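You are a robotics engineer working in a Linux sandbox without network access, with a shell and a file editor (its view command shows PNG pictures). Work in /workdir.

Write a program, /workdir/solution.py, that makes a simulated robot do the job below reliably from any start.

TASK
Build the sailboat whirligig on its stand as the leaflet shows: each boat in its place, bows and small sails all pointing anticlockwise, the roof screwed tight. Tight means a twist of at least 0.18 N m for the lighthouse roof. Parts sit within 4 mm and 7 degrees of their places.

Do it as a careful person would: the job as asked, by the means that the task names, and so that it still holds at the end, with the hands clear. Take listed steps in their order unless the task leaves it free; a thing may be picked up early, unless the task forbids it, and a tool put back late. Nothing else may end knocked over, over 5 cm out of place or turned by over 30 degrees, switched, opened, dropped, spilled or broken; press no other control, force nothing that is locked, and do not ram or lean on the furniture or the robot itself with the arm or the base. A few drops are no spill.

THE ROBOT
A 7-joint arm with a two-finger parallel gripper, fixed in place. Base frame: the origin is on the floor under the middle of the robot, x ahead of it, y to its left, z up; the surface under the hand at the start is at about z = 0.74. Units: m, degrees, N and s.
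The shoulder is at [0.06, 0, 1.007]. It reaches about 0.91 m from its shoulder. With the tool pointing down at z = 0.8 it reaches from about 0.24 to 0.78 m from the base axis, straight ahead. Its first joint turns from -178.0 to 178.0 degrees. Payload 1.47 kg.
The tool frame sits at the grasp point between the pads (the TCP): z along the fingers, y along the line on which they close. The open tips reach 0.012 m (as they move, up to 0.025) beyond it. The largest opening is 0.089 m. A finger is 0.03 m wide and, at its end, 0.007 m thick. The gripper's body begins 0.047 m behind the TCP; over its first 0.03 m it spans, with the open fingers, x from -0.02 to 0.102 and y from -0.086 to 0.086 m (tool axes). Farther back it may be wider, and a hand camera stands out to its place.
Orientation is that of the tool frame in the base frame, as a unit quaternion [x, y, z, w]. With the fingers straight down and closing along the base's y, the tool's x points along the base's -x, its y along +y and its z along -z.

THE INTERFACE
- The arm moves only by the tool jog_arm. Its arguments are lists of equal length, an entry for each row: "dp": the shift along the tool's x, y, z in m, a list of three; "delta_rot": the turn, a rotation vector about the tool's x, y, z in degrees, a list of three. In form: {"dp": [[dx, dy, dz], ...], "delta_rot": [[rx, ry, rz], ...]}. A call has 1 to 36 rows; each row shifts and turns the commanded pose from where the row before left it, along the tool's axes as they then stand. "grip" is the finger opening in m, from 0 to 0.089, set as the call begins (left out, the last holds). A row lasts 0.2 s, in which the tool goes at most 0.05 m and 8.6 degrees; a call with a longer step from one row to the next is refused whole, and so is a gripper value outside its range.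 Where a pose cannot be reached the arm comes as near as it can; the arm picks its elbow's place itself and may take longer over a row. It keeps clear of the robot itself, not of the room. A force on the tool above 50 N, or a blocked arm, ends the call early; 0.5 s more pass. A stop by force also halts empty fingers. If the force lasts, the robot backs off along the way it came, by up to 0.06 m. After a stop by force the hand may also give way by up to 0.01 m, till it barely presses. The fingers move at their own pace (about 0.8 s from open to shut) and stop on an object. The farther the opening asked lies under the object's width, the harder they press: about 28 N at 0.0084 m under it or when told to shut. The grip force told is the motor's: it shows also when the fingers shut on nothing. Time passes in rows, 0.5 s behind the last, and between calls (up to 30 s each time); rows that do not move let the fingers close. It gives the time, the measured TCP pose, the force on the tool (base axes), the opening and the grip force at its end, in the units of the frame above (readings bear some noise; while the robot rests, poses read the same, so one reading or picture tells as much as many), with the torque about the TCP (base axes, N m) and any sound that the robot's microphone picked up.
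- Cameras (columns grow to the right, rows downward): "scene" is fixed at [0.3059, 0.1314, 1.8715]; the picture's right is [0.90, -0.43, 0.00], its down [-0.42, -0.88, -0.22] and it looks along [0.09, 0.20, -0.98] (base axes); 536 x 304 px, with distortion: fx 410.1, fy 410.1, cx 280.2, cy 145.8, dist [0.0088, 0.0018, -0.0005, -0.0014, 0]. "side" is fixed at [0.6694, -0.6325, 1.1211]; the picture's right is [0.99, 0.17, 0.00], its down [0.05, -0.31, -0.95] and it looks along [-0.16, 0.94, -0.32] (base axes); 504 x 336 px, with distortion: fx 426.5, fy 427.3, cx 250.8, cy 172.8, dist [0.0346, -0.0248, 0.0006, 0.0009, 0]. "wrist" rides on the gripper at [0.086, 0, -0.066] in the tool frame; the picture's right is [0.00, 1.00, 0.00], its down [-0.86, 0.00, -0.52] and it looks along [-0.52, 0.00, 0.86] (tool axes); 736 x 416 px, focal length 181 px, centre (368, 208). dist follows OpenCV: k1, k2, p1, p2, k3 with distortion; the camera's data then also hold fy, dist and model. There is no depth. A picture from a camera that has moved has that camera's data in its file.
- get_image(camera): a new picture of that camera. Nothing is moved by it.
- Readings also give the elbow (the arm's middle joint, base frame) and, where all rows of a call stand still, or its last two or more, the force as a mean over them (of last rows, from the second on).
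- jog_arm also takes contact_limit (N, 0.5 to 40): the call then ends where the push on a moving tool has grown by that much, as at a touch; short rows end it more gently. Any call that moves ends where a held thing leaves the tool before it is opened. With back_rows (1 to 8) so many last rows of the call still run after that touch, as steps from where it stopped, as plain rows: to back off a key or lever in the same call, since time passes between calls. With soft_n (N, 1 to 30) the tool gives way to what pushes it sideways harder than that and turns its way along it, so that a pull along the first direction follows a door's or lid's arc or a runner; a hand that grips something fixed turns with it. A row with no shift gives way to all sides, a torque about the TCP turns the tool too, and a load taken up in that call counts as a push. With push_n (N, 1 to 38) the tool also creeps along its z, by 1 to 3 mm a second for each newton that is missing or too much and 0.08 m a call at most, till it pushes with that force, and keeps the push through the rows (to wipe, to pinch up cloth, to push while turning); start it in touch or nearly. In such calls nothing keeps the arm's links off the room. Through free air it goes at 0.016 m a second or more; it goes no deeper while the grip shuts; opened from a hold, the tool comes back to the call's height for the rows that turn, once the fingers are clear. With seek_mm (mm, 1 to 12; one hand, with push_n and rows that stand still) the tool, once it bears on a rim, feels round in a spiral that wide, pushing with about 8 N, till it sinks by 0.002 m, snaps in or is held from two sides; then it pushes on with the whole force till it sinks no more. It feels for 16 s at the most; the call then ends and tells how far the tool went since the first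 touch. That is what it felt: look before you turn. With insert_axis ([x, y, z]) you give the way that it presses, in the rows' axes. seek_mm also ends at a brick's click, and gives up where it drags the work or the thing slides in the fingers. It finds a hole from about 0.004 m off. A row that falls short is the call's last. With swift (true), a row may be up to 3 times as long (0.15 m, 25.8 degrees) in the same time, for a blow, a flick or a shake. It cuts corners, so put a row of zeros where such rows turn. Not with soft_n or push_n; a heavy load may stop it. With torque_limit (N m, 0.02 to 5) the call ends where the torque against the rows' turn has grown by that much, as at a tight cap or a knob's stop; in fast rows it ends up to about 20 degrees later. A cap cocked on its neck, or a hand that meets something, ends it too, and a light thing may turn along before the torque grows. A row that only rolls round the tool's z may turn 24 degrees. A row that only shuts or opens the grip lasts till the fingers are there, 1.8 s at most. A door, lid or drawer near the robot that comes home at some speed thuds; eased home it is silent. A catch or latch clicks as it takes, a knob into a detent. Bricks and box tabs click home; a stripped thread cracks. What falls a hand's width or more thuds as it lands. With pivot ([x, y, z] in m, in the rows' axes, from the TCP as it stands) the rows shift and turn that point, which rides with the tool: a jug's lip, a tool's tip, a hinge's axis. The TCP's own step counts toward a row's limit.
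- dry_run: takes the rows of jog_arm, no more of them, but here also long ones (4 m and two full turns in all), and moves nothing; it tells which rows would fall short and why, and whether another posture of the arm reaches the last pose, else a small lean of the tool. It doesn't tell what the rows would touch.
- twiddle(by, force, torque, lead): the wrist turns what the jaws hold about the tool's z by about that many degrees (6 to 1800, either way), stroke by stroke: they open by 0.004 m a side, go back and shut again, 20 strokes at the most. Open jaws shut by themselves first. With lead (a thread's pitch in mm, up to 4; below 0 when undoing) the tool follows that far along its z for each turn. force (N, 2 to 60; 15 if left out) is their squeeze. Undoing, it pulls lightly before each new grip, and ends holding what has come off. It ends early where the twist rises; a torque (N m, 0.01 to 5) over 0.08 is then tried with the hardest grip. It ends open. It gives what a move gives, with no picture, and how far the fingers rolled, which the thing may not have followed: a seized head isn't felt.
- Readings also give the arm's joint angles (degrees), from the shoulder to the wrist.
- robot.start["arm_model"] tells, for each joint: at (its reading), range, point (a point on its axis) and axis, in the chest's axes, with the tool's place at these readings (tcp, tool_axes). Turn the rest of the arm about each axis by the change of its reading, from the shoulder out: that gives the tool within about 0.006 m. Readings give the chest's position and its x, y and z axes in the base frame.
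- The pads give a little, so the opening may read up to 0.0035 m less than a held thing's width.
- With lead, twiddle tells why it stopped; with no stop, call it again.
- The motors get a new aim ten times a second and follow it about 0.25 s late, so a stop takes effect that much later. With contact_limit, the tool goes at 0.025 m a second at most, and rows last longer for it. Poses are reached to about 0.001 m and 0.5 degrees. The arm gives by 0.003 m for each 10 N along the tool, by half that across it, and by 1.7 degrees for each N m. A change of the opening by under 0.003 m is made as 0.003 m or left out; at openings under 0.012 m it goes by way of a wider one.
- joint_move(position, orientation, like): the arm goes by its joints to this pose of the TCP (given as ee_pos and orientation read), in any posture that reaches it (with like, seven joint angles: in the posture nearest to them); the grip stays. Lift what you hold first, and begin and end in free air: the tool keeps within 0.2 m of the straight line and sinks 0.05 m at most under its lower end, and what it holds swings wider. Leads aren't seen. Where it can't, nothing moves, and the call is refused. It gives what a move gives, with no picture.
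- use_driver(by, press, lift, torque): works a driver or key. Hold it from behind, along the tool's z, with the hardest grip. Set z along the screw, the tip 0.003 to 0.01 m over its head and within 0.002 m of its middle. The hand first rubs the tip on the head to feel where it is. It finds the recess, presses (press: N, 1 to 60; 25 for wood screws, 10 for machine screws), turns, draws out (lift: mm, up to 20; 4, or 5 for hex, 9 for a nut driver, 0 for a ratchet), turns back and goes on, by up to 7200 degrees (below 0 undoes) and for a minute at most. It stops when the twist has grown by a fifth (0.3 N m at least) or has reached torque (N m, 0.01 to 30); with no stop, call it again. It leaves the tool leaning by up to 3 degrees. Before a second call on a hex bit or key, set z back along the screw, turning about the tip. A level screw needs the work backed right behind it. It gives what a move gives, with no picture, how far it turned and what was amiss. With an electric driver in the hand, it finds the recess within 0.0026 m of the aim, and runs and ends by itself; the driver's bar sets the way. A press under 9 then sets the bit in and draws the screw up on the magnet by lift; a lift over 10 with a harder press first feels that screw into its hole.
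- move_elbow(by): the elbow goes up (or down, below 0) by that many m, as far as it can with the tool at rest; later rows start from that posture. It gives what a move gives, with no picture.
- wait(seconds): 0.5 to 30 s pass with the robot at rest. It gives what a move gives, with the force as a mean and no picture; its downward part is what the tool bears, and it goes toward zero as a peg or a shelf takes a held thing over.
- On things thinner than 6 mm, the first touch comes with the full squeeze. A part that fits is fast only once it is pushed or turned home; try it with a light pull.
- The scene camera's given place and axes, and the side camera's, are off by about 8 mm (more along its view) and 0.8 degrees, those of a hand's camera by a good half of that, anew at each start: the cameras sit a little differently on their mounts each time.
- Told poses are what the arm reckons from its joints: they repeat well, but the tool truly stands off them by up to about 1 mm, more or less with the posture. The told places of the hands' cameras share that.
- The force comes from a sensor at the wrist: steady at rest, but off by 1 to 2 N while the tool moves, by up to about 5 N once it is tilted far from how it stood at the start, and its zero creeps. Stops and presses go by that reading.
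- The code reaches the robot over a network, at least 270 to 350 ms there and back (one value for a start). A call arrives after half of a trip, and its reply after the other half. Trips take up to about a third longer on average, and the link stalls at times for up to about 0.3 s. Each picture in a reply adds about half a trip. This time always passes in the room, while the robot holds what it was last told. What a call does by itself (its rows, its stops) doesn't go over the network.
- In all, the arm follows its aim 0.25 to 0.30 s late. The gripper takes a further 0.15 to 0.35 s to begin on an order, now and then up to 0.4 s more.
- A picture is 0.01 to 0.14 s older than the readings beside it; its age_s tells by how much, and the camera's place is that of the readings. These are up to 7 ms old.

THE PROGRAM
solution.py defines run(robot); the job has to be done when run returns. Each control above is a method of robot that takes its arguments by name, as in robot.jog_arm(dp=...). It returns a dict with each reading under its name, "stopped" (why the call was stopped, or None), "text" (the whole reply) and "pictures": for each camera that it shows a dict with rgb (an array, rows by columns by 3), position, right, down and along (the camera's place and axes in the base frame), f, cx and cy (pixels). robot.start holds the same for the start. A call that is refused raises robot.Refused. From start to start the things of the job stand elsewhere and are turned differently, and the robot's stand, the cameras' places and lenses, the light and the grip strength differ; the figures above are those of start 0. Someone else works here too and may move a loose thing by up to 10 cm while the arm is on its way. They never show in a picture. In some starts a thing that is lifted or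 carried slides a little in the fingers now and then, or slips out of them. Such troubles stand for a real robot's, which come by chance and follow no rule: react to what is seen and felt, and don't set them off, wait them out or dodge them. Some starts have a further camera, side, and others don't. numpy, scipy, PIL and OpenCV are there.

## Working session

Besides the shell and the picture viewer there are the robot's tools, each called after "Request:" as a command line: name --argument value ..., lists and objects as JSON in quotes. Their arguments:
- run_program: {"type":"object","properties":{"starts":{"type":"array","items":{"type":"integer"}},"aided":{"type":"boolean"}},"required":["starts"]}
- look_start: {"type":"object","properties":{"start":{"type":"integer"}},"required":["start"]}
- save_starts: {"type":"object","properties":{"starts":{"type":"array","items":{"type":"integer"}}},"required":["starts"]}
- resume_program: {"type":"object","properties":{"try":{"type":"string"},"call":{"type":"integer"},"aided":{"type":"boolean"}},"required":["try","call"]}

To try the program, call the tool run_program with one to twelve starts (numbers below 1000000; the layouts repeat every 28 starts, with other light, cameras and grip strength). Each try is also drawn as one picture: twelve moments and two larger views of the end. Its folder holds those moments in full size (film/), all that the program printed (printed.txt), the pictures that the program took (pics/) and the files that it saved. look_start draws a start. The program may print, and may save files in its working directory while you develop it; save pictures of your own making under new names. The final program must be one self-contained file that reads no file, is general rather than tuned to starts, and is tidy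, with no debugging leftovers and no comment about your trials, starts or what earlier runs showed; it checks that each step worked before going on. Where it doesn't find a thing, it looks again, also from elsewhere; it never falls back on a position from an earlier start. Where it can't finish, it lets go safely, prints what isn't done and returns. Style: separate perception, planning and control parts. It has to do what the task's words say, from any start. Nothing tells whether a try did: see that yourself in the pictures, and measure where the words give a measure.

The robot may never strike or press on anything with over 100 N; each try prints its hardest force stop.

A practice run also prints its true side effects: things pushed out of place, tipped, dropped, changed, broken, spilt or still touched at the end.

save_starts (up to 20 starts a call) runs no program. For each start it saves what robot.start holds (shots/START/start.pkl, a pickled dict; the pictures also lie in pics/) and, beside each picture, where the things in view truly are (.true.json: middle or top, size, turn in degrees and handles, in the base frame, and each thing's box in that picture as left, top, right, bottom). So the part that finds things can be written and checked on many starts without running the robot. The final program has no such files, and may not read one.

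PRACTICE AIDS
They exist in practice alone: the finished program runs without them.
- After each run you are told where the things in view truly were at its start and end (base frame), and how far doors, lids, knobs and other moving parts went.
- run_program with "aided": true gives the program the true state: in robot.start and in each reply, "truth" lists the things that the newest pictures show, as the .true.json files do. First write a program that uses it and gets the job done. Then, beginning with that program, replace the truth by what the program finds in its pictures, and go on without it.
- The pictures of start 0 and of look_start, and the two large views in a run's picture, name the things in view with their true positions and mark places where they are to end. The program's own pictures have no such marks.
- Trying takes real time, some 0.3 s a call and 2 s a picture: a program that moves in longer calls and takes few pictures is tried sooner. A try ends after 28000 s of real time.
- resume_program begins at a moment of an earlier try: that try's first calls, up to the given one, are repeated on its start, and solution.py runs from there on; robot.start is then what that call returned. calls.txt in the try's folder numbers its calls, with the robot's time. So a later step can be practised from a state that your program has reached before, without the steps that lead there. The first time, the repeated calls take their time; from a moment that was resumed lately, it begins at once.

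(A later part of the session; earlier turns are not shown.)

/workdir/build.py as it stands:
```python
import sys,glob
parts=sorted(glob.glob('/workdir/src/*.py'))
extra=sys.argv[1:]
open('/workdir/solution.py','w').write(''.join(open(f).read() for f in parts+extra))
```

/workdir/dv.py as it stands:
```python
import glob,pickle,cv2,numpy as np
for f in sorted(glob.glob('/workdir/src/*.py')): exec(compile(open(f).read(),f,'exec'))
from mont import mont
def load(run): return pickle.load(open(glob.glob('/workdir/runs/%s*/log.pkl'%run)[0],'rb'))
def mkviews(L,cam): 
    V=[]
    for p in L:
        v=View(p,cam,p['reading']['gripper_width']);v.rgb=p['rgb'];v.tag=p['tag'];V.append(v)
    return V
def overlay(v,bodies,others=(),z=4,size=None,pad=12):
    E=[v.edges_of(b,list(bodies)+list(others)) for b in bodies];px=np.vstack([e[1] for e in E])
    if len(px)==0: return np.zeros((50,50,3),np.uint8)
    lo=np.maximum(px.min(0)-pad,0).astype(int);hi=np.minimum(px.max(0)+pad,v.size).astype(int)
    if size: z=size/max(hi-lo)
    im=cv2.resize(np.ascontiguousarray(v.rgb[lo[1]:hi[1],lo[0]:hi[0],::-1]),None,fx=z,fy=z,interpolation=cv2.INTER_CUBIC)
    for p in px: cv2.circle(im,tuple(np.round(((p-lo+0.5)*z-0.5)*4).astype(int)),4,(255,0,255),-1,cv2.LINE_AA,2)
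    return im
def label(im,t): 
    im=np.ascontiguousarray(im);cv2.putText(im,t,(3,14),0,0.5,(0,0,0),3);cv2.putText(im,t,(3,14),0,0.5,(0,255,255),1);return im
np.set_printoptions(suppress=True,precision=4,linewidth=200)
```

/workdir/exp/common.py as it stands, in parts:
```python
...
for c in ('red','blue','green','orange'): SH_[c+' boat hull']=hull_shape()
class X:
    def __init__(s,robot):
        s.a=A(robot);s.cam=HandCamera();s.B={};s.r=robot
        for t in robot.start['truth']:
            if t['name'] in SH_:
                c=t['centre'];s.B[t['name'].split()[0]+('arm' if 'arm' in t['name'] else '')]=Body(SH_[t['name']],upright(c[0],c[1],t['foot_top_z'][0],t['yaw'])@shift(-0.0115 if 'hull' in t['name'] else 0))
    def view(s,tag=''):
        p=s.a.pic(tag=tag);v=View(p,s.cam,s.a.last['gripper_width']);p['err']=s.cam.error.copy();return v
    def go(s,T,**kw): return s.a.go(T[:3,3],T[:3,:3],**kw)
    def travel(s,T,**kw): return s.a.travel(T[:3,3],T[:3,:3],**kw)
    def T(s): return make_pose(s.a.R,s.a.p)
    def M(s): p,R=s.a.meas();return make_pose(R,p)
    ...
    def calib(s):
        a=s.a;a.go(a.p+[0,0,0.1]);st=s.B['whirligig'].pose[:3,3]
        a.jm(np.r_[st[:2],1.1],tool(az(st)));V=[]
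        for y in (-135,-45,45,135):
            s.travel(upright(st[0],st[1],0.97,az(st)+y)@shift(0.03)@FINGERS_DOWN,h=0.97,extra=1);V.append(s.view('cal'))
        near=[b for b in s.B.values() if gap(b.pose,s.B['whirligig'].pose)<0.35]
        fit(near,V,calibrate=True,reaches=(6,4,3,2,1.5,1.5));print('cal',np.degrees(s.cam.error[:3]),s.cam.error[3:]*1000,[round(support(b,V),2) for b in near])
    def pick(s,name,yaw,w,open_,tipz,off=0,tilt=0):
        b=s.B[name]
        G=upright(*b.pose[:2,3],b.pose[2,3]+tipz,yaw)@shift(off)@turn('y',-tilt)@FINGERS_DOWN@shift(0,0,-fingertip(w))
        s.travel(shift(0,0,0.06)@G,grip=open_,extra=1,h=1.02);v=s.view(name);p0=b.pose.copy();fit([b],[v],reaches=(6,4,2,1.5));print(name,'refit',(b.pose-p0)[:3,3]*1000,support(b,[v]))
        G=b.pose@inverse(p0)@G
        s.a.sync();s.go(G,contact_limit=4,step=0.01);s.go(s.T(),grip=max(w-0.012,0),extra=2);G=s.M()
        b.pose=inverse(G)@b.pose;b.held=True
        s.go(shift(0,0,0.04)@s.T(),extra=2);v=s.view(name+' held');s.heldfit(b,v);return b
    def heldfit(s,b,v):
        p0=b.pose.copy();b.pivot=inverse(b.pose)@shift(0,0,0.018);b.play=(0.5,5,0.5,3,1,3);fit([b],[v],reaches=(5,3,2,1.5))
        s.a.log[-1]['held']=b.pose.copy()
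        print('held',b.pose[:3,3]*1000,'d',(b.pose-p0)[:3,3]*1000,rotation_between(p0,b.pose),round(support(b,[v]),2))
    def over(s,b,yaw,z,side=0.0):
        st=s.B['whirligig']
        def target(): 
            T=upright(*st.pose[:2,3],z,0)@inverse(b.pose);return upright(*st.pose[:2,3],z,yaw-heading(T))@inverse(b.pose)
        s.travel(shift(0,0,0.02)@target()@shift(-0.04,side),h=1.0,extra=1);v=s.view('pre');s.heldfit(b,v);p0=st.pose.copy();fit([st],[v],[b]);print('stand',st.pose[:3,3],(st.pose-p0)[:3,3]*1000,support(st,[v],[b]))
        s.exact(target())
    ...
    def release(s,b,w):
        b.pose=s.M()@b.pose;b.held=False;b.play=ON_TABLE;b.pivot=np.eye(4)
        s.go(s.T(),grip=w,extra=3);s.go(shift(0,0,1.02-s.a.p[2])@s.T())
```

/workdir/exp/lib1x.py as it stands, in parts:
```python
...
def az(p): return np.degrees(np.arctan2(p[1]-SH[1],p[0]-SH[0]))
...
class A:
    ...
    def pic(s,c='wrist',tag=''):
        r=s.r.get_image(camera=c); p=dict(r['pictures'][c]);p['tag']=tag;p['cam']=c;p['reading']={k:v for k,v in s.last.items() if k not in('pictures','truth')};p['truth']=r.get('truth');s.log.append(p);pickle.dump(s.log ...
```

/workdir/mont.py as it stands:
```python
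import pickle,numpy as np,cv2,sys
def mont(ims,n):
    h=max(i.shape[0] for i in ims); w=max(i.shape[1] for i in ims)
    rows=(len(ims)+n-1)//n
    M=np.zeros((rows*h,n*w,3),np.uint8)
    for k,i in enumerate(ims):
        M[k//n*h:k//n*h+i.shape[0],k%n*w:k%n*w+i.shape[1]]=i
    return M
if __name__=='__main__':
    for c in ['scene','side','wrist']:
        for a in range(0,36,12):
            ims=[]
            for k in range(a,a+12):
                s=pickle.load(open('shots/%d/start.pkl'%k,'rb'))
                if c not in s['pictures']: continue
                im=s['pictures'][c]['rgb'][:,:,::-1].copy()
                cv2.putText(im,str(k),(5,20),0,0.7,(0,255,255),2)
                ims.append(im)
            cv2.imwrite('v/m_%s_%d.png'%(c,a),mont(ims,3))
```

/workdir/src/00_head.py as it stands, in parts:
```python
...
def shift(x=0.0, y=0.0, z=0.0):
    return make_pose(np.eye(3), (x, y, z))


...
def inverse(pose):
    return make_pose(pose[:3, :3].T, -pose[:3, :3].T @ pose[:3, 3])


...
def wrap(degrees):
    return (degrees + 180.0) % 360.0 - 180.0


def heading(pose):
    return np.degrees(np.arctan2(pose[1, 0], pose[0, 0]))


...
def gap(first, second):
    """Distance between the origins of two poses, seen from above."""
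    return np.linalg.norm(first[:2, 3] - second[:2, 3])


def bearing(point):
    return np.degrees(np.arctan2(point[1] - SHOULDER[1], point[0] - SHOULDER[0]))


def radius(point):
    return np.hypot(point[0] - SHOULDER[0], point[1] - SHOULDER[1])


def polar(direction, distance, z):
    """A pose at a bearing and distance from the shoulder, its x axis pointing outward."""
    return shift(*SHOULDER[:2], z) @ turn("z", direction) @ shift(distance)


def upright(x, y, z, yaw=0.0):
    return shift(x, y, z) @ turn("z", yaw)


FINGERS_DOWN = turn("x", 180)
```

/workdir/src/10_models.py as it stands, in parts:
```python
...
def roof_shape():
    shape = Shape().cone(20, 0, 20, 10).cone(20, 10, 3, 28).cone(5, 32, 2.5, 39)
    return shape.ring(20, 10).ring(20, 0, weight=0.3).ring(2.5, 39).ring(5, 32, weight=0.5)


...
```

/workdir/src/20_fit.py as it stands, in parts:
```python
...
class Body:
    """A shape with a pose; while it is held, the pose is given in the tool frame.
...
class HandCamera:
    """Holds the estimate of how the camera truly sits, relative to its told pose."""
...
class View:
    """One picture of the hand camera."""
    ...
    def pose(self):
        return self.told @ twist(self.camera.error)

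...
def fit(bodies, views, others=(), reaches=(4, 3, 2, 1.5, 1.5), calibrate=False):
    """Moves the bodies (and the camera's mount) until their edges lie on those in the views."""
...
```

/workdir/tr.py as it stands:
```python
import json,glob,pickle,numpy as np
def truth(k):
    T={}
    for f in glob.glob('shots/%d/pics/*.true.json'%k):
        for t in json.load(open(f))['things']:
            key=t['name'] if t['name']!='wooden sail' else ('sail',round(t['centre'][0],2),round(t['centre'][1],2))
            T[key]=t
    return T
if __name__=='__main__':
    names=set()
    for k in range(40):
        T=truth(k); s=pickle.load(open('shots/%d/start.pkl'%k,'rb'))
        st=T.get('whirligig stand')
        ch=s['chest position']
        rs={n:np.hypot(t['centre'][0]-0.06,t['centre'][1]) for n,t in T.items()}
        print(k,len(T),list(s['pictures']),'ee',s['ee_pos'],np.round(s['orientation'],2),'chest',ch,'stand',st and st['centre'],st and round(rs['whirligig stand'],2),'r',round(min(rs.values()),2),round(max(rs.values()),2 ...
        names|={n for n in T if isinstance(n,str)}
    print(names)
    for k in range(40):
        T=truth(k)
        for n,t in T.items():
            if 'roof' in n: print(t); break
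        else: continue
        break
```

View /workdir/v/a.png

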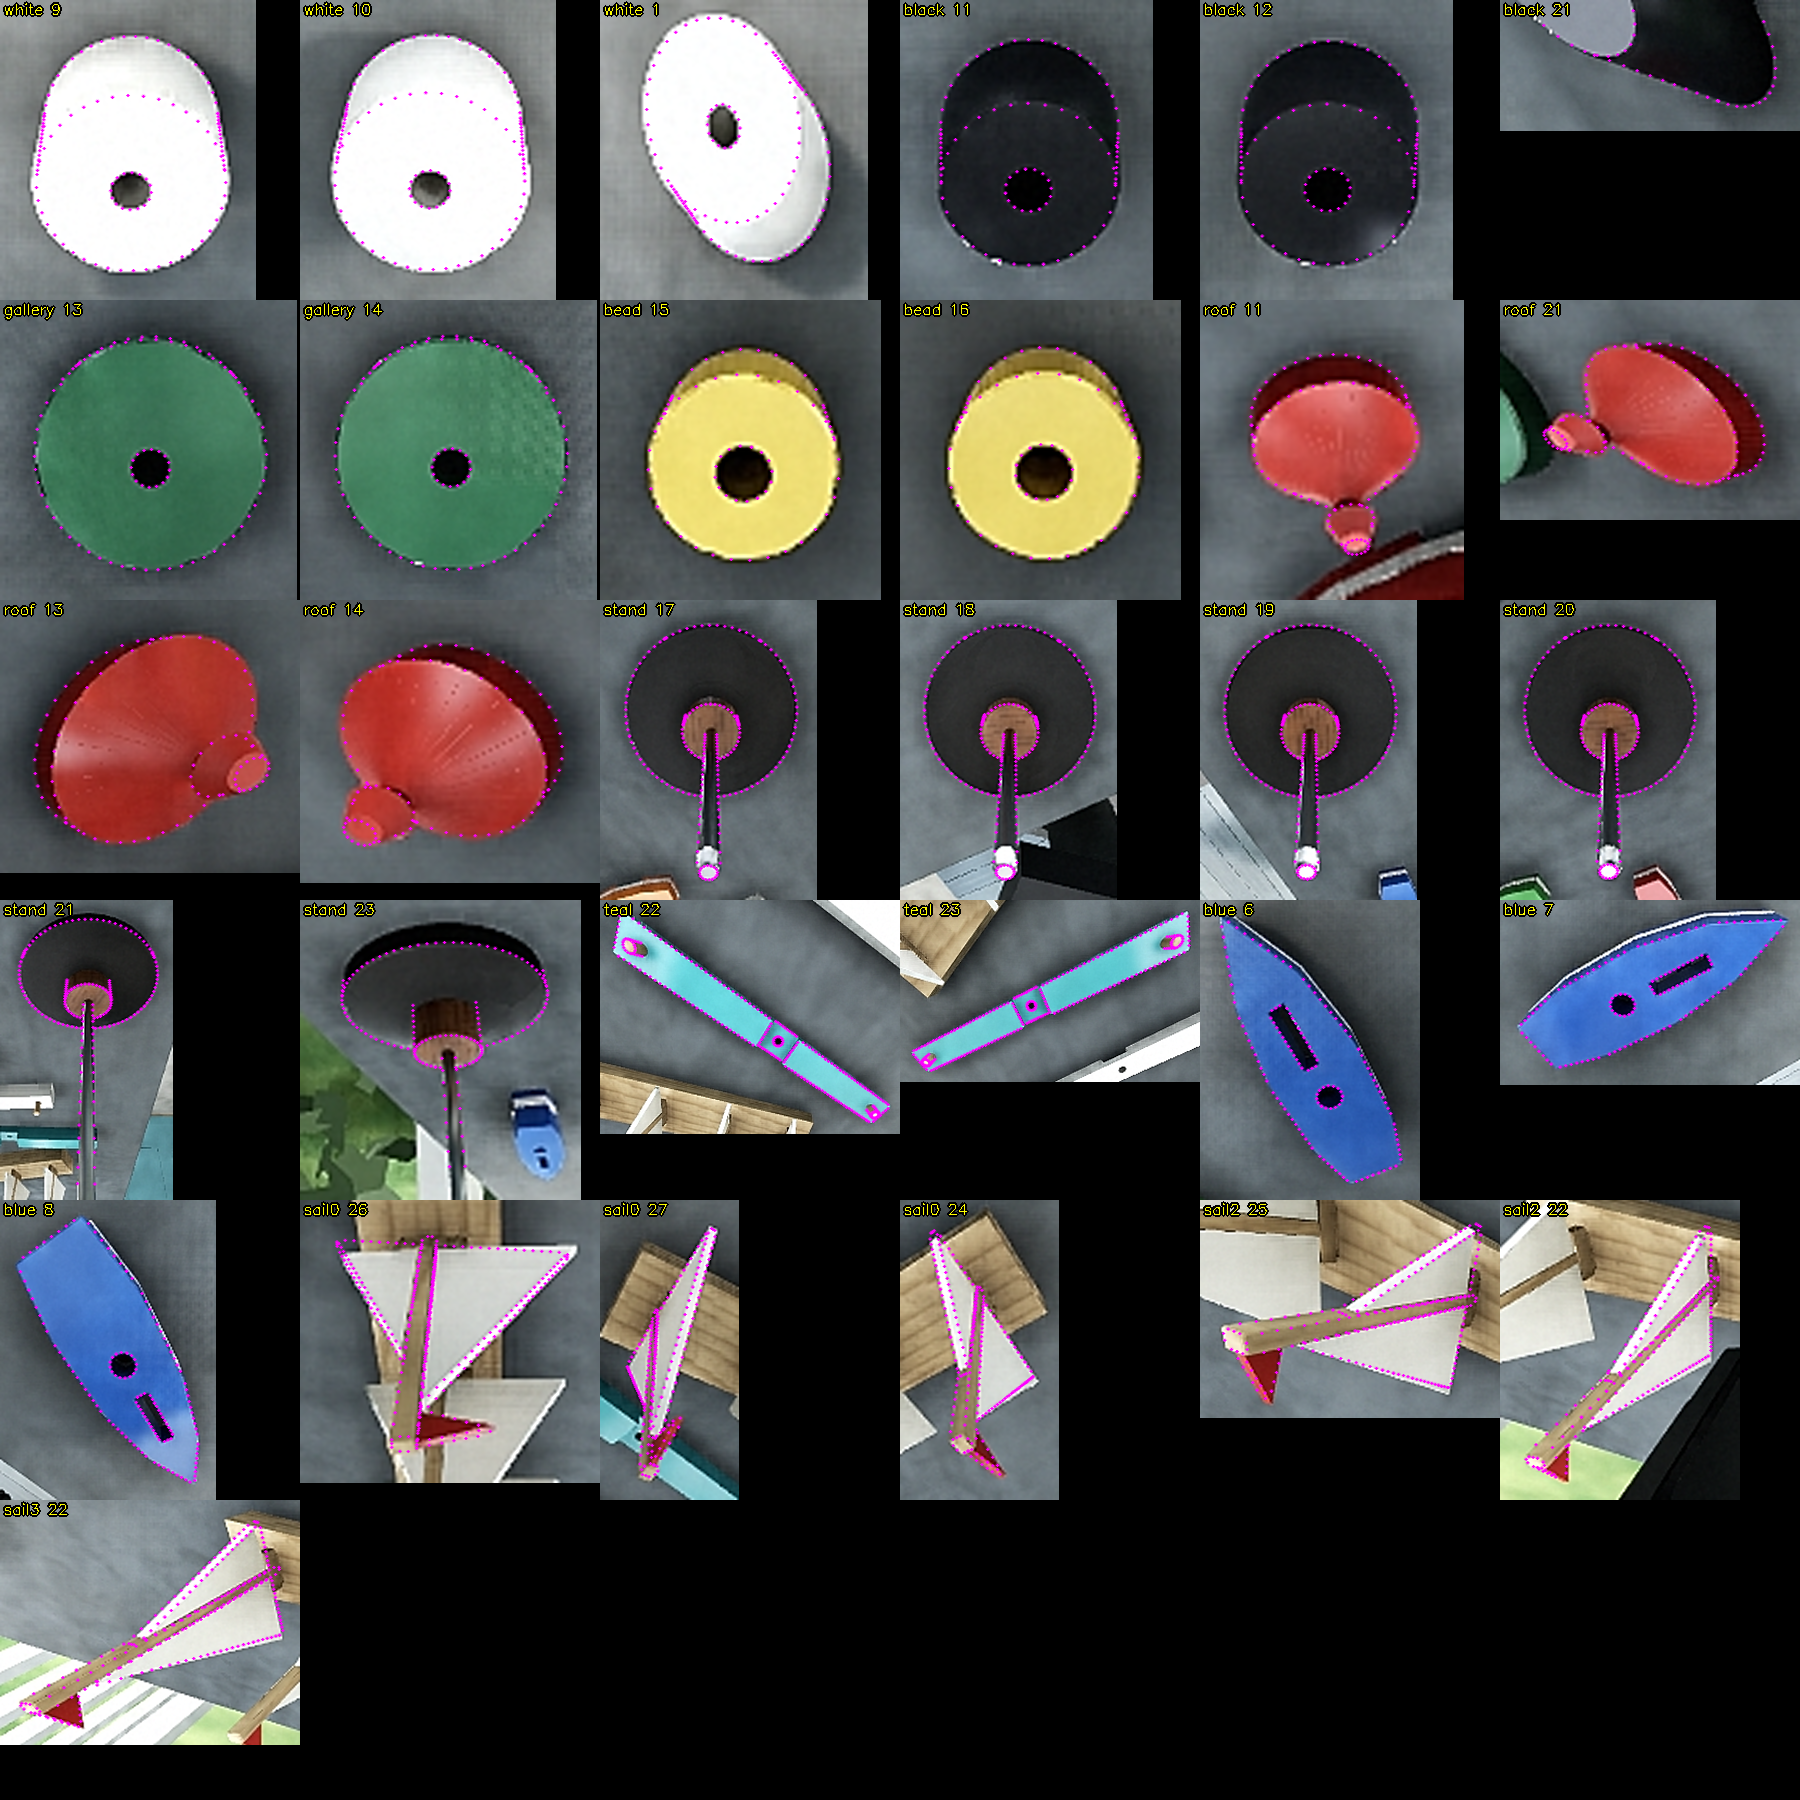

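```bash
cd /workdir && python3 - <<'E'
from dv import *
for r in ('005','006'):
    L=load(r);print(r,[(i,p['cam'][:2],p['tag']) for i,p in enumerate(L)])
L=load('006')
ims=[label(np.ascontiguousarray(p['rgb'][:,:,::-1]),'%d %s'%(i,p['tag'])) for i,p in enumerate(L) if p['tag'] in('pre','deep')][:6]
cv2.imwrite('v/a.png',mont(ims,2))
E
```

```text
005 [(0, 'wr', 'cal'), (1, 'wr', 'cal'), (2, 'wr', 'cal'), (3, 'wr', 'cal'), (4, 'wr', 'cal'), (5, 'wr', 'cal'), (6, 'wr', 'blue'), (7, 'wr', 'blue'), (8, 'wr', 'blue'), (9, 'wr', 'white'), (10, 'wr', 'white'), (11, 'wr', 'black'), (12, 'wr', 'black'), (13, 'wr', 'gallery'), (14, 'wr', 'gallery'), (15, 'wr', 'bead'), (16, 'wr', 'bead'), (17, 'wr', 'rodtop'), (18, 'wr', 'rodtop'), (19, 'wr', 'rodtop'), (20, 'wr', 'rodtop'), (21, 'wr', 'rodside'), (22, 'wr', 'teal'), (23, 'wr', 'teal'), (24, 'wr', 'sail'), (25, 'wr', 'sail'), (26, 'wr', 'sail'), (27, 'wr', 'sail'), (28, 'wr', 'w0.089'), (29, 'wr', 'w0.056'), (30, 'wr', 'w0.03'), (31, 'wr', 'w0.004')]
006 [(0, 'wr', 'cal'), (1, 'wr', 'cal'), (2, 'wr', 'cal'), (3, 'wr', 'cal'), (4, 'wr', 'rep'), (5, 'wr', 'rep'), (6, 'wr', 'rep'), (7, 'wr', 'rep'), (8, 'wr', 'rep'), (9, 'wr', 'rep'), (10, 'wr', 'rep'), (11, 'wr', 'brass'), (12, 'wr', 'brass held'), (13, 'wr', 'pre'), (14, 'wr', 'deep'), (15, 'si', ''), (16, 'wr', 'tealarm'), (17, 'wr', 'tealarm held'), (18, 'wr', 'pre'), (19, 'wr', 'deep'), (20, 'wr', 'whitearm'), (21, 'wr', 'whitearm held'), (22, 'wr', 'pre'), (23, 'wr', 'deep'), (24, 'si', ''), (25, 'wr', 'white'), (26, 'wr', 'white held'), (27, 'wr', 'pre'), (28, 'wr', 'black'), (29, 'wr', 'black held'), (30, 'wr', 'pre'), (31, 'wr', 'gallery'), (32, 'wr', 'gallery held'), (33, 'wr', 'pre'), (34, 'wr', 'lantern'), (35, 'wr', 'lantern held'), (36, 'wr', 'pre'), (37, 'si', ''), (38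, 'wr', 'end')]
```

View /workdir/v/a.png

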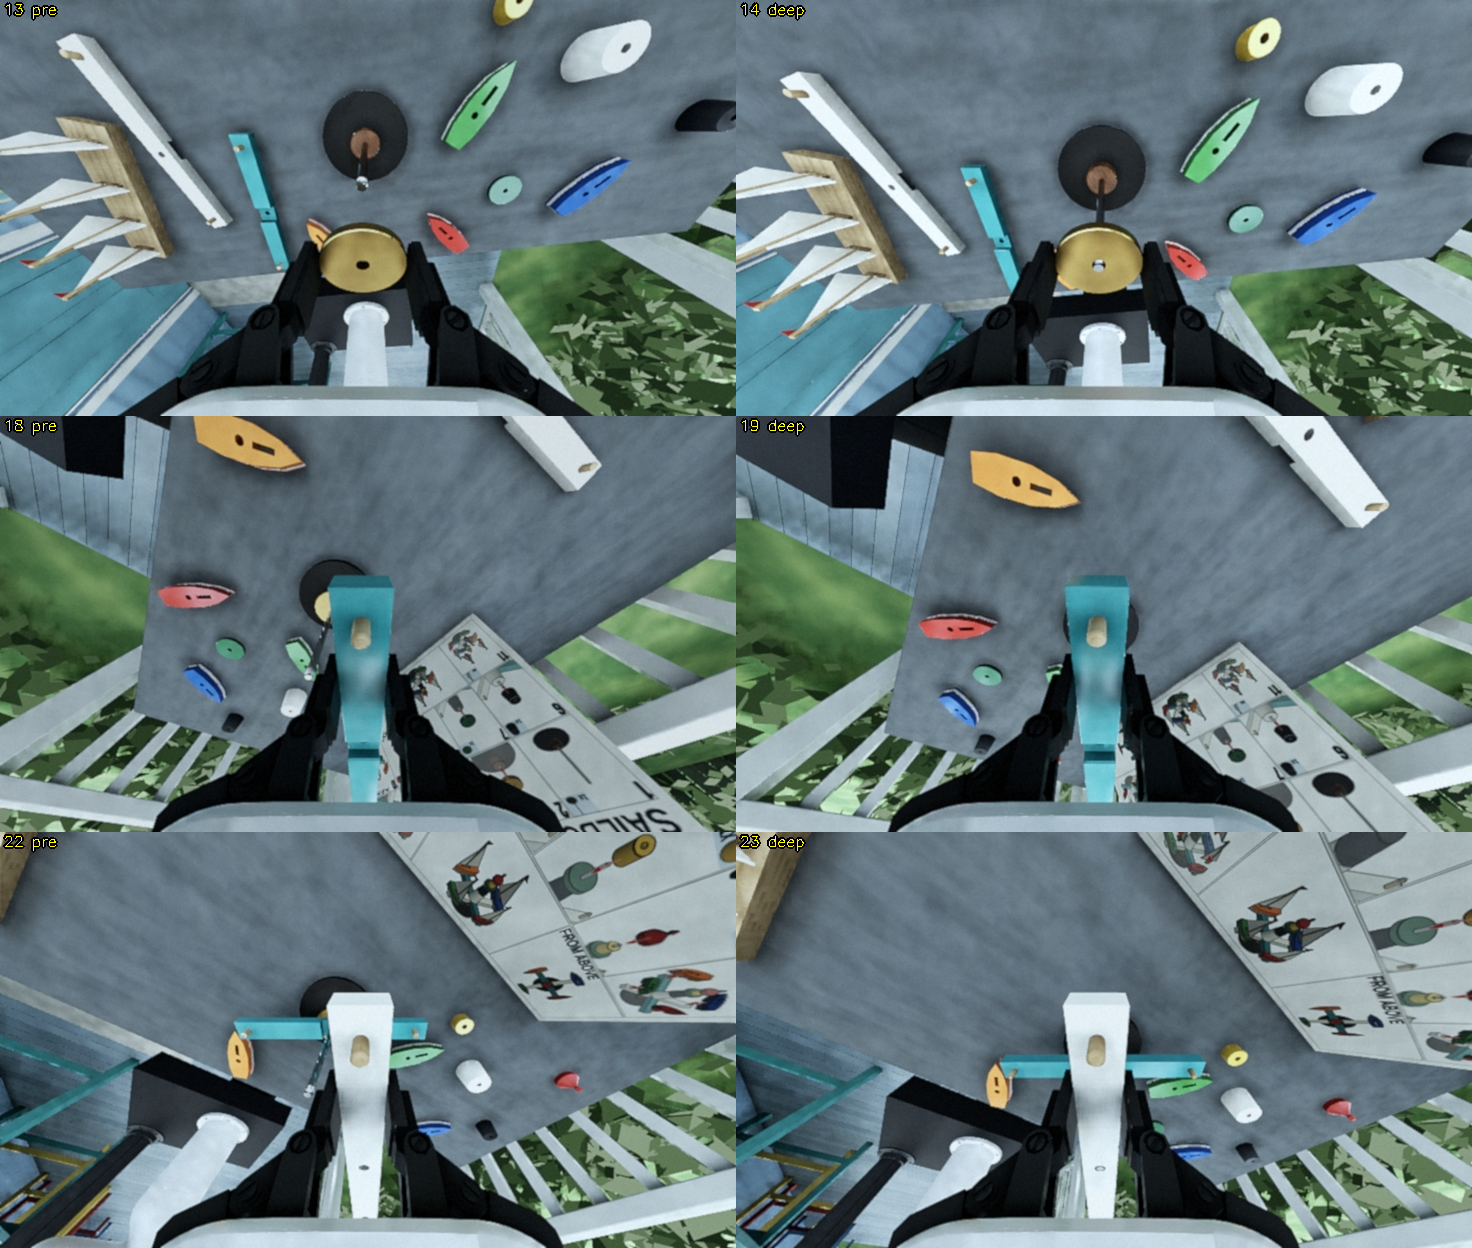

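```bash
cd /workdir && python3 - <<'E'
from dv import *
L=load('006');cam=HandCamera();cam.error=L[22]['err'];v=View(L[22],cam,0.028)
d=v.pose[:3,:3]@np.r_[(np.array([568,249])-v.centre)/v.focal,1];p=v.pose[:3,3]+d*(0.753-v.pose[2,3])/d[2];print(p,radius(p),bearing(p))
from tr import truth
for n,t in truth(15).items(): print(n,t['centre'],t['yaw'],round(radius(t['centre']),3))
E
cat > exp/e2.py <<'E'
def thread(x,goal,**kw):
    a=x.a
    for k in range(4):
        d=a.p[2]-goal
        if d<0.002: break
        r=x.go(shift(0,0,-d)@x.T(),contact_limit=7,step=0.01,extra=2)
        if not r['stopped']: break
        if a.p[2]-goal<0.004: break
        x.go(x.T(),push_n=8,seek_mm=3,extra=1)
def run(robot):
    x=X(robot);a=x.a;x.calib();st=x.B['whirligig'].pose[:3,3];A0=az(st)
    x.B['roof']=Body(roof_shape(),upright(ROOF[0],ROOF[1],0.74))
    b=x.pick('brass',az(x.B['brass'].pose[:3,3]),0.056,0.075,0.002)
    x.over(b,A0,0.932);thread(x,0.884);x.view('deep');x.release(b,0.07);a.pic('side')
    t=x.B['tealarm'];y=heading(t.pose);y=y if abs(wrap(y-A0))>90 else y+180
    b=x.pick('tealarm',y,0.028,0.045,0.002,off=0.078);x.over(b,A0+135,0.932,0.05);thread(x,a.p[2]-0.146);x.view('deep');x.release(b,0.04)
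    t=x.B['whitearm'];y=heading(t.pose);y=y if abs(wrap(y-A0))>90 else y+180
    b=x.pick('whitearm',y,0.028,0.045,0.002,off=0.078);x.over(b,A0+45,0.932,0.05);thread(x,a.p[2]-0.146);x.view('deep');x.release(b,0.04);a.pic('side')
    b=x.pick('white',az(x.B['white'].pose[:3,3]),0.046,0.07,0.02);x.over(b,A0,0.932);thread(x,0.884);x.release(b,0.06)
    b=x.pick('black',az(x.B['black'].pose[:3,3]),0.038,0.06,0.018,h=0.9);x.over(b,A0,0.932);thread(x,a.p[2]-0.083);x.release(b,0.06)
    b=x.pick('gallery',az(x.B['gallery'].pose[:3,3]),0.054,0.075,0.002);x.over(b,A0,0.932);thread(x,a.p[2]-0.048);x.release(b,0.07)
    b=x.pick('lantern',az(x.B['lantern'].pose[:3,3]),0.03,0.05,0.005);x.over(b,A0,0.932);thread(x,a.p[2]-0.039);x.release(b,0.05)
    a.pic('side');x.view('end')
    b=x.pick('roof',az(x.B['roof'].pose[:3,3]),0.04,0.06,0.002,h=0.9,tilt=0);x.over(b,A0,0.932)
    print('ROOF START')
    x.go(shift(0,0,-0.02)@x.T(),contact_limit=4,step=0.005,extra=2);x.view('roof on')
    x.go(x.T(),push_n=5,seek_mm=2,extra=1);x.view('roof on')
E
python3 - <<'E'
import re
s=open('/workdir/exp/common.py').read()
s=s.replace("def pick(s,name,yaw,w,open_,tipz,off=0,tilt=0):","def pick(s,name,yaw,w,open_,tipz,off=0,tilt=0,h=1.02):")
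s=s.replace("        s.travel(shift(0,0,0.06)@G,grip=open_,extra=1,h=1.02);","        if h<1: s.travel(polar(az(G[:3,3]),0.6,1.0)@FINGERS_DOWN,h=1.0);s.go(shift(0,0,0.06)@G,grip=open_,extra=1)\n        else: s.travel(shift(0,0,0.06)@G,grip=open_,extra=1,h=1.02)\n        ")
s=s.replace("s.heldfit(b,v);return b","s.heldfit(b,v)\n        if h<1: s.go(polar(az(G[:3,3]),0.6,1.0)@FINGERS_DOWN)\n        return b")
s=s.replace("p0=st.pose.copy();fit([st],[v],[b])","p0=st.pose.copy();fit([st],[v],[q for q in s.B.values() if q is not st and (q.held or gap(q.pose,st.pose)<0.01)])")
s=s.replace("b.pose=s.M()@b.pose;b.held=False;","b.pose=s.M()@b.pose;b.held=False;b.pose[2,3]=SEAT.get([k for k in s.B if s.B[k] is b][0],b.pose[2,3]);")
s=s.replace("class X:","SEAT=dict(brass=.78,tealarm=.788,whitearm=.788,white=.806,black=.851,gallery=.886,lantern=.895)\nclass X:")
open('/workdir/exp/common.py','w').write(s)
E
```

```text
[ 0.705  -0.5486  0.753 ] 0.8466972724523459 -40.38145673077459
whirligig stand [0.533, -0.07, 0.834] 22.0 0.478
brass bearing disc [0.686, -0.073, 0.744] -6.0 0.63
teal cross arm [0.432, 0.132, 0.756] -8.0 0.395
white cross arm [0.56, 0.243, 0.756] 7.0 0.556
red boat hull [0.343, -0.2, 0.752] 39.0 0.347
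('sail', 0.4, 0.41) [0.4, 0.414, 0.81] -110.0 0.536
blue boat hull [0.406, -0.432, 0.752] -41.0 0.553
('sail', 0.47, 0.39) [0.466, 0.39, 0.81] -110.0 0.563
orange boat hull [0.354, 0.039, 0.752] 21.0 0.297
('sail', 0.53, 0.37) [0.532, 0.366, 0.81] -110.0 0.597
green boat hull [0.555, -0.23, 0.752] -37.0 0.546
('sail', 0.6, 0.34) [0.598, 0.342, 0.81] -110.0 0.638
white tower piece [0.592, -0.364, 0.762] 13.0 0.645
black tower piece [0.496, -0.554, 0.757] 15.0 0.705
gallery disc [0.415, -0.301, 0.744] -99.0 0.465
lantern bead [0.654, -0.255, 0.751] 54.0 0.646
```

```bash
cd /workdir && cat > roofs.py <<'E'
from dv import *
from tr import truth
def roofpos(k):
    s=pickle.load(open('shots/%d/start.pkl'%k,'rb'));T=truth(k);out=[]
    for c,p in s['pictures'].items():
        im=p['rgb'].astype(np.float32);m=((im[...,0]>1.5*im[...,1]+10)&(im[...,0]>1.5*im[...,2]+10)&(im[...,1]<1.25*im[...,2]+8)).astype(np.uint8)
        n,lab,st,ce=cv2.connectedComponentsWithStats(m)
        for i in range(1,n):
            d=np.array(p['along'])+np.array(p['right'])*(ce[i,0]+.5-p['cx'])/p['f']+np.array(p['down'])*(ce[i,1]+.5-p['cy'])/p['f']
            if d[2]>-0.1: continue
            t=(0.754-p['position'][2])/d[2];q=np.array(p['position'])+t*d;area=st[i,4]*(t/p['f'])**2*1e6
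            if radius(q)>1 or radius(q)<0.2 or not 350<area<2500: continue
            if any(np.hypot(*(q[:2]-t_['centre'][:2]))<(0.05 if 'red' in t_['name'] or 'orange' in t_['name'] else 0.03) for t_ in T.values()): continue
            out.append((c,q[:2].round(3).tolist(),round(radius(q),2),round(bearing(q)),round(area)))
    return out
if __name__=='__main__':
    for k in range(40): print(k,k%28,roofpos(k))
E
python3 roofs.py | sed 's/np.float64//g'
```

```text
0 0 [('scene', [0.529, 0.323], (0.57), 35, 1319), ('wrist', [0.555, 0.338], (0.6), 34, 1032), ('side', [0.556, 0.32], (0.59), 33, 889)]
1 1 [('scene', [0.309, -0.304], (0.39), -51, 1371), ('wrist', [0.325, -0.317], (0.41), -50, 1993)]
2 2 [('scene', [0.417, 0.007], (0.36), 1, 1311), ('scene', [0.37, -0.19], (0.36), -31, 1644), ('wrist', [0.433, -0.045], (0.38), -7, 1310), ('side', [0.431, -0.048], (0.37), -7, 1121)]
3 3 [('wrist', [0.419, -0.117], (0.38), -18, 1344), ('side', [0.417, -0.108], (0.37), -17, 922)]
4 4 [('scene', [0.574, -0.089], (0.52), -10, 868), ('wrist', [0.579, -0.079], (0.53), -9, 1268), ('side', [0.584, -0.087], (0.53), -9, 918)]
5 5 [('scene', [0.582, 0.33], (0.62), 32, 1270), ('wrist', [0.557, 0.315], (0.59), 32, 1000), ('side', [0.57, 0.313], (0.6), 32, 883)]
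6 6 [('scene', [0.6, -0.004], (0.54), 0, 1380), ('wrist', [0.38, -0.212], (0.38), -34, 1617), ('wrist', [0.605, -0.029], (0.55), -3, 1267), ('side', [0.612, -0.021], (0.55), -2, 1092)]
7 7 [('scene', [0.586, -0.016], (0.53), -2, 1419), ('wrist', [0.623, -0.009], (0.56), -1, 1416), ('side', [0.616, -0.005], (0.56), 0, 847)]
8 8 [('wrist', [0.64, -0.311], (0.66), -28, 1286), ('side', [0.618, -0.265], (0.62), -25, 892)]
9 9 [('scene', [0.545, 0.329], (0.59), 34, 1359), ('side', [0.555, 0.324], (0.59), 33, 991)]
10 10 [('scene', [0.449, -0.234], (0.45), -31, 1518), ('wrist', [0.447, -0.24], (0.46), -32, 1534), ('wrist', [0.92, -0.079], (0.86), -5, 376), ('wrist', [1.05, -0.141], (1.0), -8, 366), ('side', [0.437, -0.258], (0.46), -34, 1085)]
11 11 [('scene', [0.529, 0.17], (0.5), 20, 1468), ('wrist', [0.512, 0.191], (0.49), 23, 1206), ('side', [0.524, 0.192], (0.5), 22, 786)]
12 12 [('scene', [0.51, 0.419], (0.61), 43, 1346), ('wrist', [0.516, 0.422], (0.62), 43, 1635), ('side', [0.532, 0.396], (0.62), 40, 891)]
13 13 [('scene', [0.571, -0.329], (0.61), -33, 1378), ('wrist', [0.589, -0.316], (0.62), -31, 1299), ('wrist', [1.026, 0.01], (0.97), 1, 404), ('side', [0.584, -0.329], (0.62), -32, 1129)]
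14 14 [('scene', [0.532, -0.291], (0.55), -32, 1389), ('wrist', [0.521, -0.275], (0.54), -31, 1537), ('side', [0.526, -0.293], (0.55), -32, 1032)]
15 15 [('scene', [0.705, -0.533], (0.84), -40, 1513), ('side', [0.695, -0.538], (0.83), -40, 681)]
16 16 [('scene', [0.381, -0.194], (0.37), -31, 1324), ('wrist', [0.373, -0.188], (0.37), -31, 1708), ('side', [0.372, -0.189], (0.36), -31, 990)]
17 17 [('scene', [0.596, -0.056], (0.54), -6, 1444), ('wrist', [0.587, -0.056], (0.53), -6, 1314), ('side', [0.593, -0.064], (0.54), -7, 997)]
18 18 [('scene', [0.631, 0.392], (0.69), 35, 1509), ('wrist', [0.611, 0.365], (0.66), 34, 906), ('side', [0.624, 0.336], (0.66), 31, 670)]
19 19 [('scene', [0.655, -0.268], (0.65), -24, 1314), ('wrist', [0.654, -0.262], (0.65), -24, 1140), ('side', [0.646, -0.215], (0.62), -20, 839)]
20 20 [('scene', [0.658, 0.272], (0.66), 24, 1428), ('wrist', [0.663, 0.271], (0.66), 24, 1348), ('side', [0.634, 0.283], (0.64), 26, 869)]
21 21 [('scene', [0.485, 0.523], (0.67), 51, 1375), ('wrist', [0.499, 0.523], (0.68), 50, 1457), ('side', [0.499, 0.516], (0.68), 50, 889)]
22 22 [('scene', [0.882, 0.137], (0.83), 9, 1374), ('wrist', [0.879, 0.143], (0.83), 10, 1131), ('side', [0.881, 0.119], (0.83), 8, 1278)]
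23 23 [('scene', [0.402, 0.279], (0.44), 39, 1443), ('wrist', [0.401, 0.302], (0.46), 42, 441), ('side', [0.384, 0.297], (0.44), 42, 970)]
24 24 [('scene', [0.485, -0.462], (0.63), -47, 1403), ('wrist', [0.499, -0.481], (0.65), -48, 1754), ('side', [0.486, -0.488], (0.65), -49, 899)]
25 25 [('wrist', [0.585, -0.115], (0.54), -12, 1147), ('side', [0.593, -0.133], (0.55), -14, 1045)]
26 26 [('scene', [0.523, -0.309], (0.56), -34, 1320), ('wrist', [0.533, -0.308], (0.56), -33, 1663), ('side', [0.525, -0.298], (0.55), -33, 980)]
27 27 [('scene', [0.687, 0.075], (0.63), 7, 1492), ('side', [0.672, 0.079], (0.62), 7, 931)]
28 0 [('scene', [0.582, 0.315], (0.61), 31, 689), ('wrist', [0.553, 0.339], (0.6), 35, 1222), ('side', [0.539, 0.352], (0.59), 36, 1026)]
29 1 [('scene', [0.325, -0.305], (0.4), -49, 1491), ('wrist', [0.331, -0.302], (0.41), -48, 2154), ('wrist', [1.005, -0.1], (0.95), -6, 393), ('side', [0.316, -0.287], (0.38), -48, 995)]
30 2 [('scene', [0.416, -0.051], (0.36), -8, 1346), ('wrist', [0.434, -0.041], (0.38), -6, 1442), ('side', [0.429, -0.055], (0.37), -8, 1028)]
31 3 [('scene', [0.388, -0.097], (0.34), -16, 1314), ('wrist', [0.421, -0.106], (0.38), -16, 1487), ('wrist', [1.017, -0.209], (0.98), -12, 372), ('side', [0.405, -0.117], (0.36), -19, 1064)]
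32 4 [('scene', [0.595, -0.093], (0.54), -10, 1384), ('wrist', [0.577, -0.079], (0.52), -9, 1300), ('side', [0.572, -0.058], (0.52), -7, 1014)]
33 5 [('scene', [0.592, 0.295], (0.61), 29, 1345), ('wrist', [0.56, 0.321], (0.59), 33, 1273), ('side', [0.563, 0.288], (0.58), 30, 789)]
34 6 [('scene', [0.604, -0.008], (0.54), -1, 1330), ('scene', [0.35, -0.108], (0.31), -20, 545), ('wrist', [0.609, -0.026], (0.55), -3, 1212), ('side', [0.62, -0.036], (0.56), -4, 932)]
35 7 [('scene', [0.597, 0.008], (0.54), 1, 1330), ('wrist', [0.624, -0.007], (0.56), -1, 1254), ('side', [0.615, -0.045], (0.56), -5, 1049)]
36 8 [('scene', [0.634, -0.307], (0.65), -28, 1299), ('wrist', [0.636, -0.298], (0.65), -27, 1660), ('side', [0.631, -0.306], (0.65), -28, 1157)]
37 9 [('wrist', [0.543, 0.344], (0.59), 36, 1269)]
38 10 [('scene', [0.462, -0.244], (0.47), -31, 1461), ('wrist', [0.45, -0.238], (0.46), -31, 1495), ('side', [0.44, -0.208], (0.43), -29, 927)]
39 11 [('scene', [0.51, 0.185], (0.49), 22, 1323), ('wrist', [0.517, 0.194], (0.5), 23, 1368), ('side', [0.523, 0.159], (0.49), 19, 924)]
```

```bash
cd /workdir && python3 - <<'E'
s=open('/workdir/exp/e2.py').read()
i=s.index("    b=x.pick('roof'")
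s=s[:i]+'''    b=x.pick('roof',az(x.B['roof'].pose[:3,3]),0.04,0.06,0.0112,h=0.9,tilt=40,off=0.008,back=True)
    G=x.Glast;T=polar(az(G[:3,3]),-0.2,0)@inverse(polar(az(G[:3,3]),0,0))@G
    x.go(shift(0,0,0.06)@T);x.go(shift(0,0,-0.003)@T,contact_limit=4,step=0.01);x.release(b,0.06)
    b.pose=upright(*b.pose[:2,3],0.74)
    b=x.pick('roof',az(x.B['roof'].pose[:3,3]),0.04,0.06,0.002);x.over(b,A0,0.932)
    print('ROOF START')
    x.go(shift(0,0,-0.02)@x.T(),contact_limit=4,step=0.005,extra=2);x.view('roof on')
    x.go(x.T(),push_n=5,seek_mm=2,extra=1);x.view('roof on')
'''
s=s.replace("ROOF[0],ROOF[1]","0.703,-0.545")
open('/workdir/exp/e2.py','w').write(s)
s=open('/workdir/exp/common.py').read()
s=s.replace("tilt=0,h=1.02):","tilt=0,h=1.02,back=False):")
s=s.replace("s.go(shift(0,0,0.06)@G,grip=open_,extra=1)\n","s.go(shift(0,0,0.03)@G@shift(0,0,-0.04),grip=open_,extra=1)\n")
s=s.replace("G=s.M()\n","G=s.M();s.Glast=G\n")
s=s.replace("s.go(shift(0,0,0.04)@s.T(),extra=2)","s.go(shift(0,0,0.04)@s.T()@shift(0,0,-0.03*back),extra=2)")
s=s.replace("if h<1: s.go(polar","if h<1 and not back: s.go(polar")
s=s.replace("reaches=(6,4,2,1.5)","reaches=(10,6,4,2,1.5)")
open('/workdir/exp/common.py','w').write(s)
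E
python3 build.py exp/lib1x.py exp/common.py exp/e2.py; cat > pr.sh <<'E'
#!/bin/bash
sed -e 's/mean force[^|]*|\?//; s/joints allow[^|]*|\?//; s/stopped in row \([0-9]*\): the force on the tool changed by as much as was asked; the commanded pose now lies on the row.s line, as far along as the tool got/STOP\1/g' runs/$1*/printed.txt | cut -c1-${2:-330}
E
chmod +x pr.sh
```

```text
(no output)
```

Request:
run_program --starts '[15]' --aided true

```text
start 15: the program ran to its end; ended at 418 s after 151 calls; force stops 1, the hardest at 66 N; side effects: wg roof is still touched; picture: runs/007_start15/film.png
truly, at the start (base frame, m): whirligig stand middle [0.533, -0.07, 0.834], turned 22.0 degrees; brass bearing disc middle [0.686, -0.073, 0.744], turned -6.0 degrees; teal cross arm middle [0.432, 0.132, 0.756], turned -8.0 degrees; white cross arm middle [0.56, 0.243, 0.756], turned 7.0 degrees; red boat hull middle [0.343, -0.2, 0.752], turned 39.0 degrees; wooden sail middle [0.4, 0.414, 0.81], turned -110.0 degrees; blue boat hull middle [0.406, -0.432, 0.752], turned -41.0 degrees; wooden sail middle [0.466, 0.39, 0.81], turned -110.0 degrees; orange boat hull middle [0.354, 0.039, 0.752], turned 21.0 degrees; wooden sail middle [0.532, 0.366, 0.81], turned -110.0 degrees; green boat hull middle [0.555, -0.23, 0.752], turned -37.0 degrees; wooden sail middle [0.598, 0.342, 0.81], turned -110.0 degrees; white tower piece middle [0.592, -0.364, 0.762], turned 13.0 degrees; black tower piece middle [0.496, -0.554, 0.757], turned 15.0 degrees; gallery disc middle [0.415, -0.301, 0.744], turned -99.0 degrees; lantern bead middle [0.654, -0.255, 0.751], turned 54.0 degrees
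truly, at the end (base frame, m): whirligig stand middle [0.533, -0.07, 0.834], turned 22.0 degrees; brass bearing disc middle [0.533, -0.069, 0.784], turned 0.0 degrees; teal cross arm middle [0.626, -0.049, 0.805], turned -15.0 degrees; white cross arm middle [0.533, -0.07, 0.804], turned -134.0 degrees; red boat hull middle [0.343, -0.2, 0.752], turned 39.0 degrees; wooden sail middle [0.4, 0.414, 0.81], turned -110.0 degrees; blue boat hull middle [0.406, -0.432, 0.752], turned -41.0 degrees; wooden sail middle [0.466, 0.39, 0.81], turned -110.0 degrees; orange boat hull middle [0.354, 0.039, 0.752], turned 21.0 degrees; wooden sail middle [0.532, 0.366, 0.81], turned -110.0 degrees; green boat hull middle [0.555, -0.23, 0.752], turned -37.0 degrees; wooden sail middle [0.598, 0.342, 0.81], turned -110.0 degrees; white tower piece middle [0.69, -0.19, 0.764], turned 6.0 degrees; black tower piece middle [0.533, -0.07, 0.823], turned 63.0 degrees; gallery disc middle [0.533, -0.07, 0.845], turned -71.0 degrees; lantern bead middle [0.533, -0.07, 0.861], turned 70.0 degrees
 far: 1, the hardest at 66 N
go [ 0.5522 -0.421   0.806 ] err [ 0.3 -0.2  0. ] [0.4  0.1  0.03] None t 401.7 F [-0.3, -0.2, -0.8] [0.03, -0.06, 0.0] w 0.0402 27.7 [-26, 47, -21, 78, 18, 59, -10] mean force: [-0.47, -0.01, -0.74]|joints allow a turn about the tool's z of: [200.0, -190.0]|stops so far: 1, the hardest at 66 N
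held [-2.5058  0.0985 27.6394] d [-2.524  -0.5963  1.8418] [1.3798 1.6123 0.0089] 0.77
travel [ 0.4956 -0.0642  0.9785] err [1.1 0.  0.9] [0.24 0.06 0.13] None t 406.6 F [-0.3, -0.2, -0.6] [0.05, -0.06, 0.0] w 0.0402 28.0 [2, -7, -10, 123, -1, 62, 0] joints allow a turn about the tool's z of: [170.0, -180.0]|stops so far: 1, the hardest at 66 N
held [-2.9562  0.1481 27.1908] d [-0.4505  0.0495 -0.4486] [1.3245 1.5389 0.0101] 0.8
stand [ 0.5339 -0.0699  0.74  ] [ 0.3158 -0.0587  0.    ] 0.5156406467619772
go [ 0.535  -0.07    0.9593] err [-0.  -0.9 -0.1] [-0.06 -0.07 -0.46] None t 408.8 F [-0.4, -0.3, -0.8] [0.06, -0.07, 0.0] w 0.0402 28.3 [2, 0, -10, 120, 0, 57, 0] joints allow a turn about the tool's z of: [170.0, -170.0]|stops so far: 1, the hardest at 66 N
go [ 0.535  -0.07    0.9593] err [ 0.3  0.9 -0. ] [-0.07  0.05  0.23] None t 410.0 F [-0.5, -0.5, -0.7] [0.09, -0.08, 0.0] w 0.0402 27.9 [2, 0, -10, 119, 0, 57, 0] joints allow a turn about the tool's z of: [170.0, -170.0]|stops so far: 1, the hardest at 66 N
ROOF START
go [ 0.535  -0.07    0.9393] err [ 0.2  0.6 14.5] [-0.07  0.05  0.12] stopped in row 3: the force on the tool changed by as much as was asked; the commanded pose now lies on the row's line, as far along as the tool got t 411.5 F [-0.2, -0.5, -0.8] [0.08, -0.04, 0.01] w 0.0402 28.3 [2, 0, -10, 120, 0, 56, 0] joints allow a turn about the tool's z of: [170.0, -170.0]|stops so far: 1, the hardest at 66 N|stopped in row 3: the force on the tool changed by as much as was asked; the commanded pose now lies on the row's line, as far along as the tool got
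go [ 0.5352 -0.0694  0.9538] err [-2.9 -0.1 -6.2] [-0.32  0.25 -0.13] stopped in row 2: it sank and bears again, or is held from two sides; the commanded pose is now the measured one t 416.9 F [-0.4, -0.8, -0.1] [0.15, -0.1, -0.01] w 0.0402 28.3 [2, 0, -10, 121, 0, 55, 0] mean force: [-0.89, -0.94, 3.41]|joints allow a turn about the tool's z of: [170.0, -170.0]|the tool went since the first touch: [-0.0034, -0.0001, -0.0059]|stops so far: 1, the hardest at 66 N|stopped in row 2: it sank and bears again, or is held from two sides; the commanded pose is now the measured one
```

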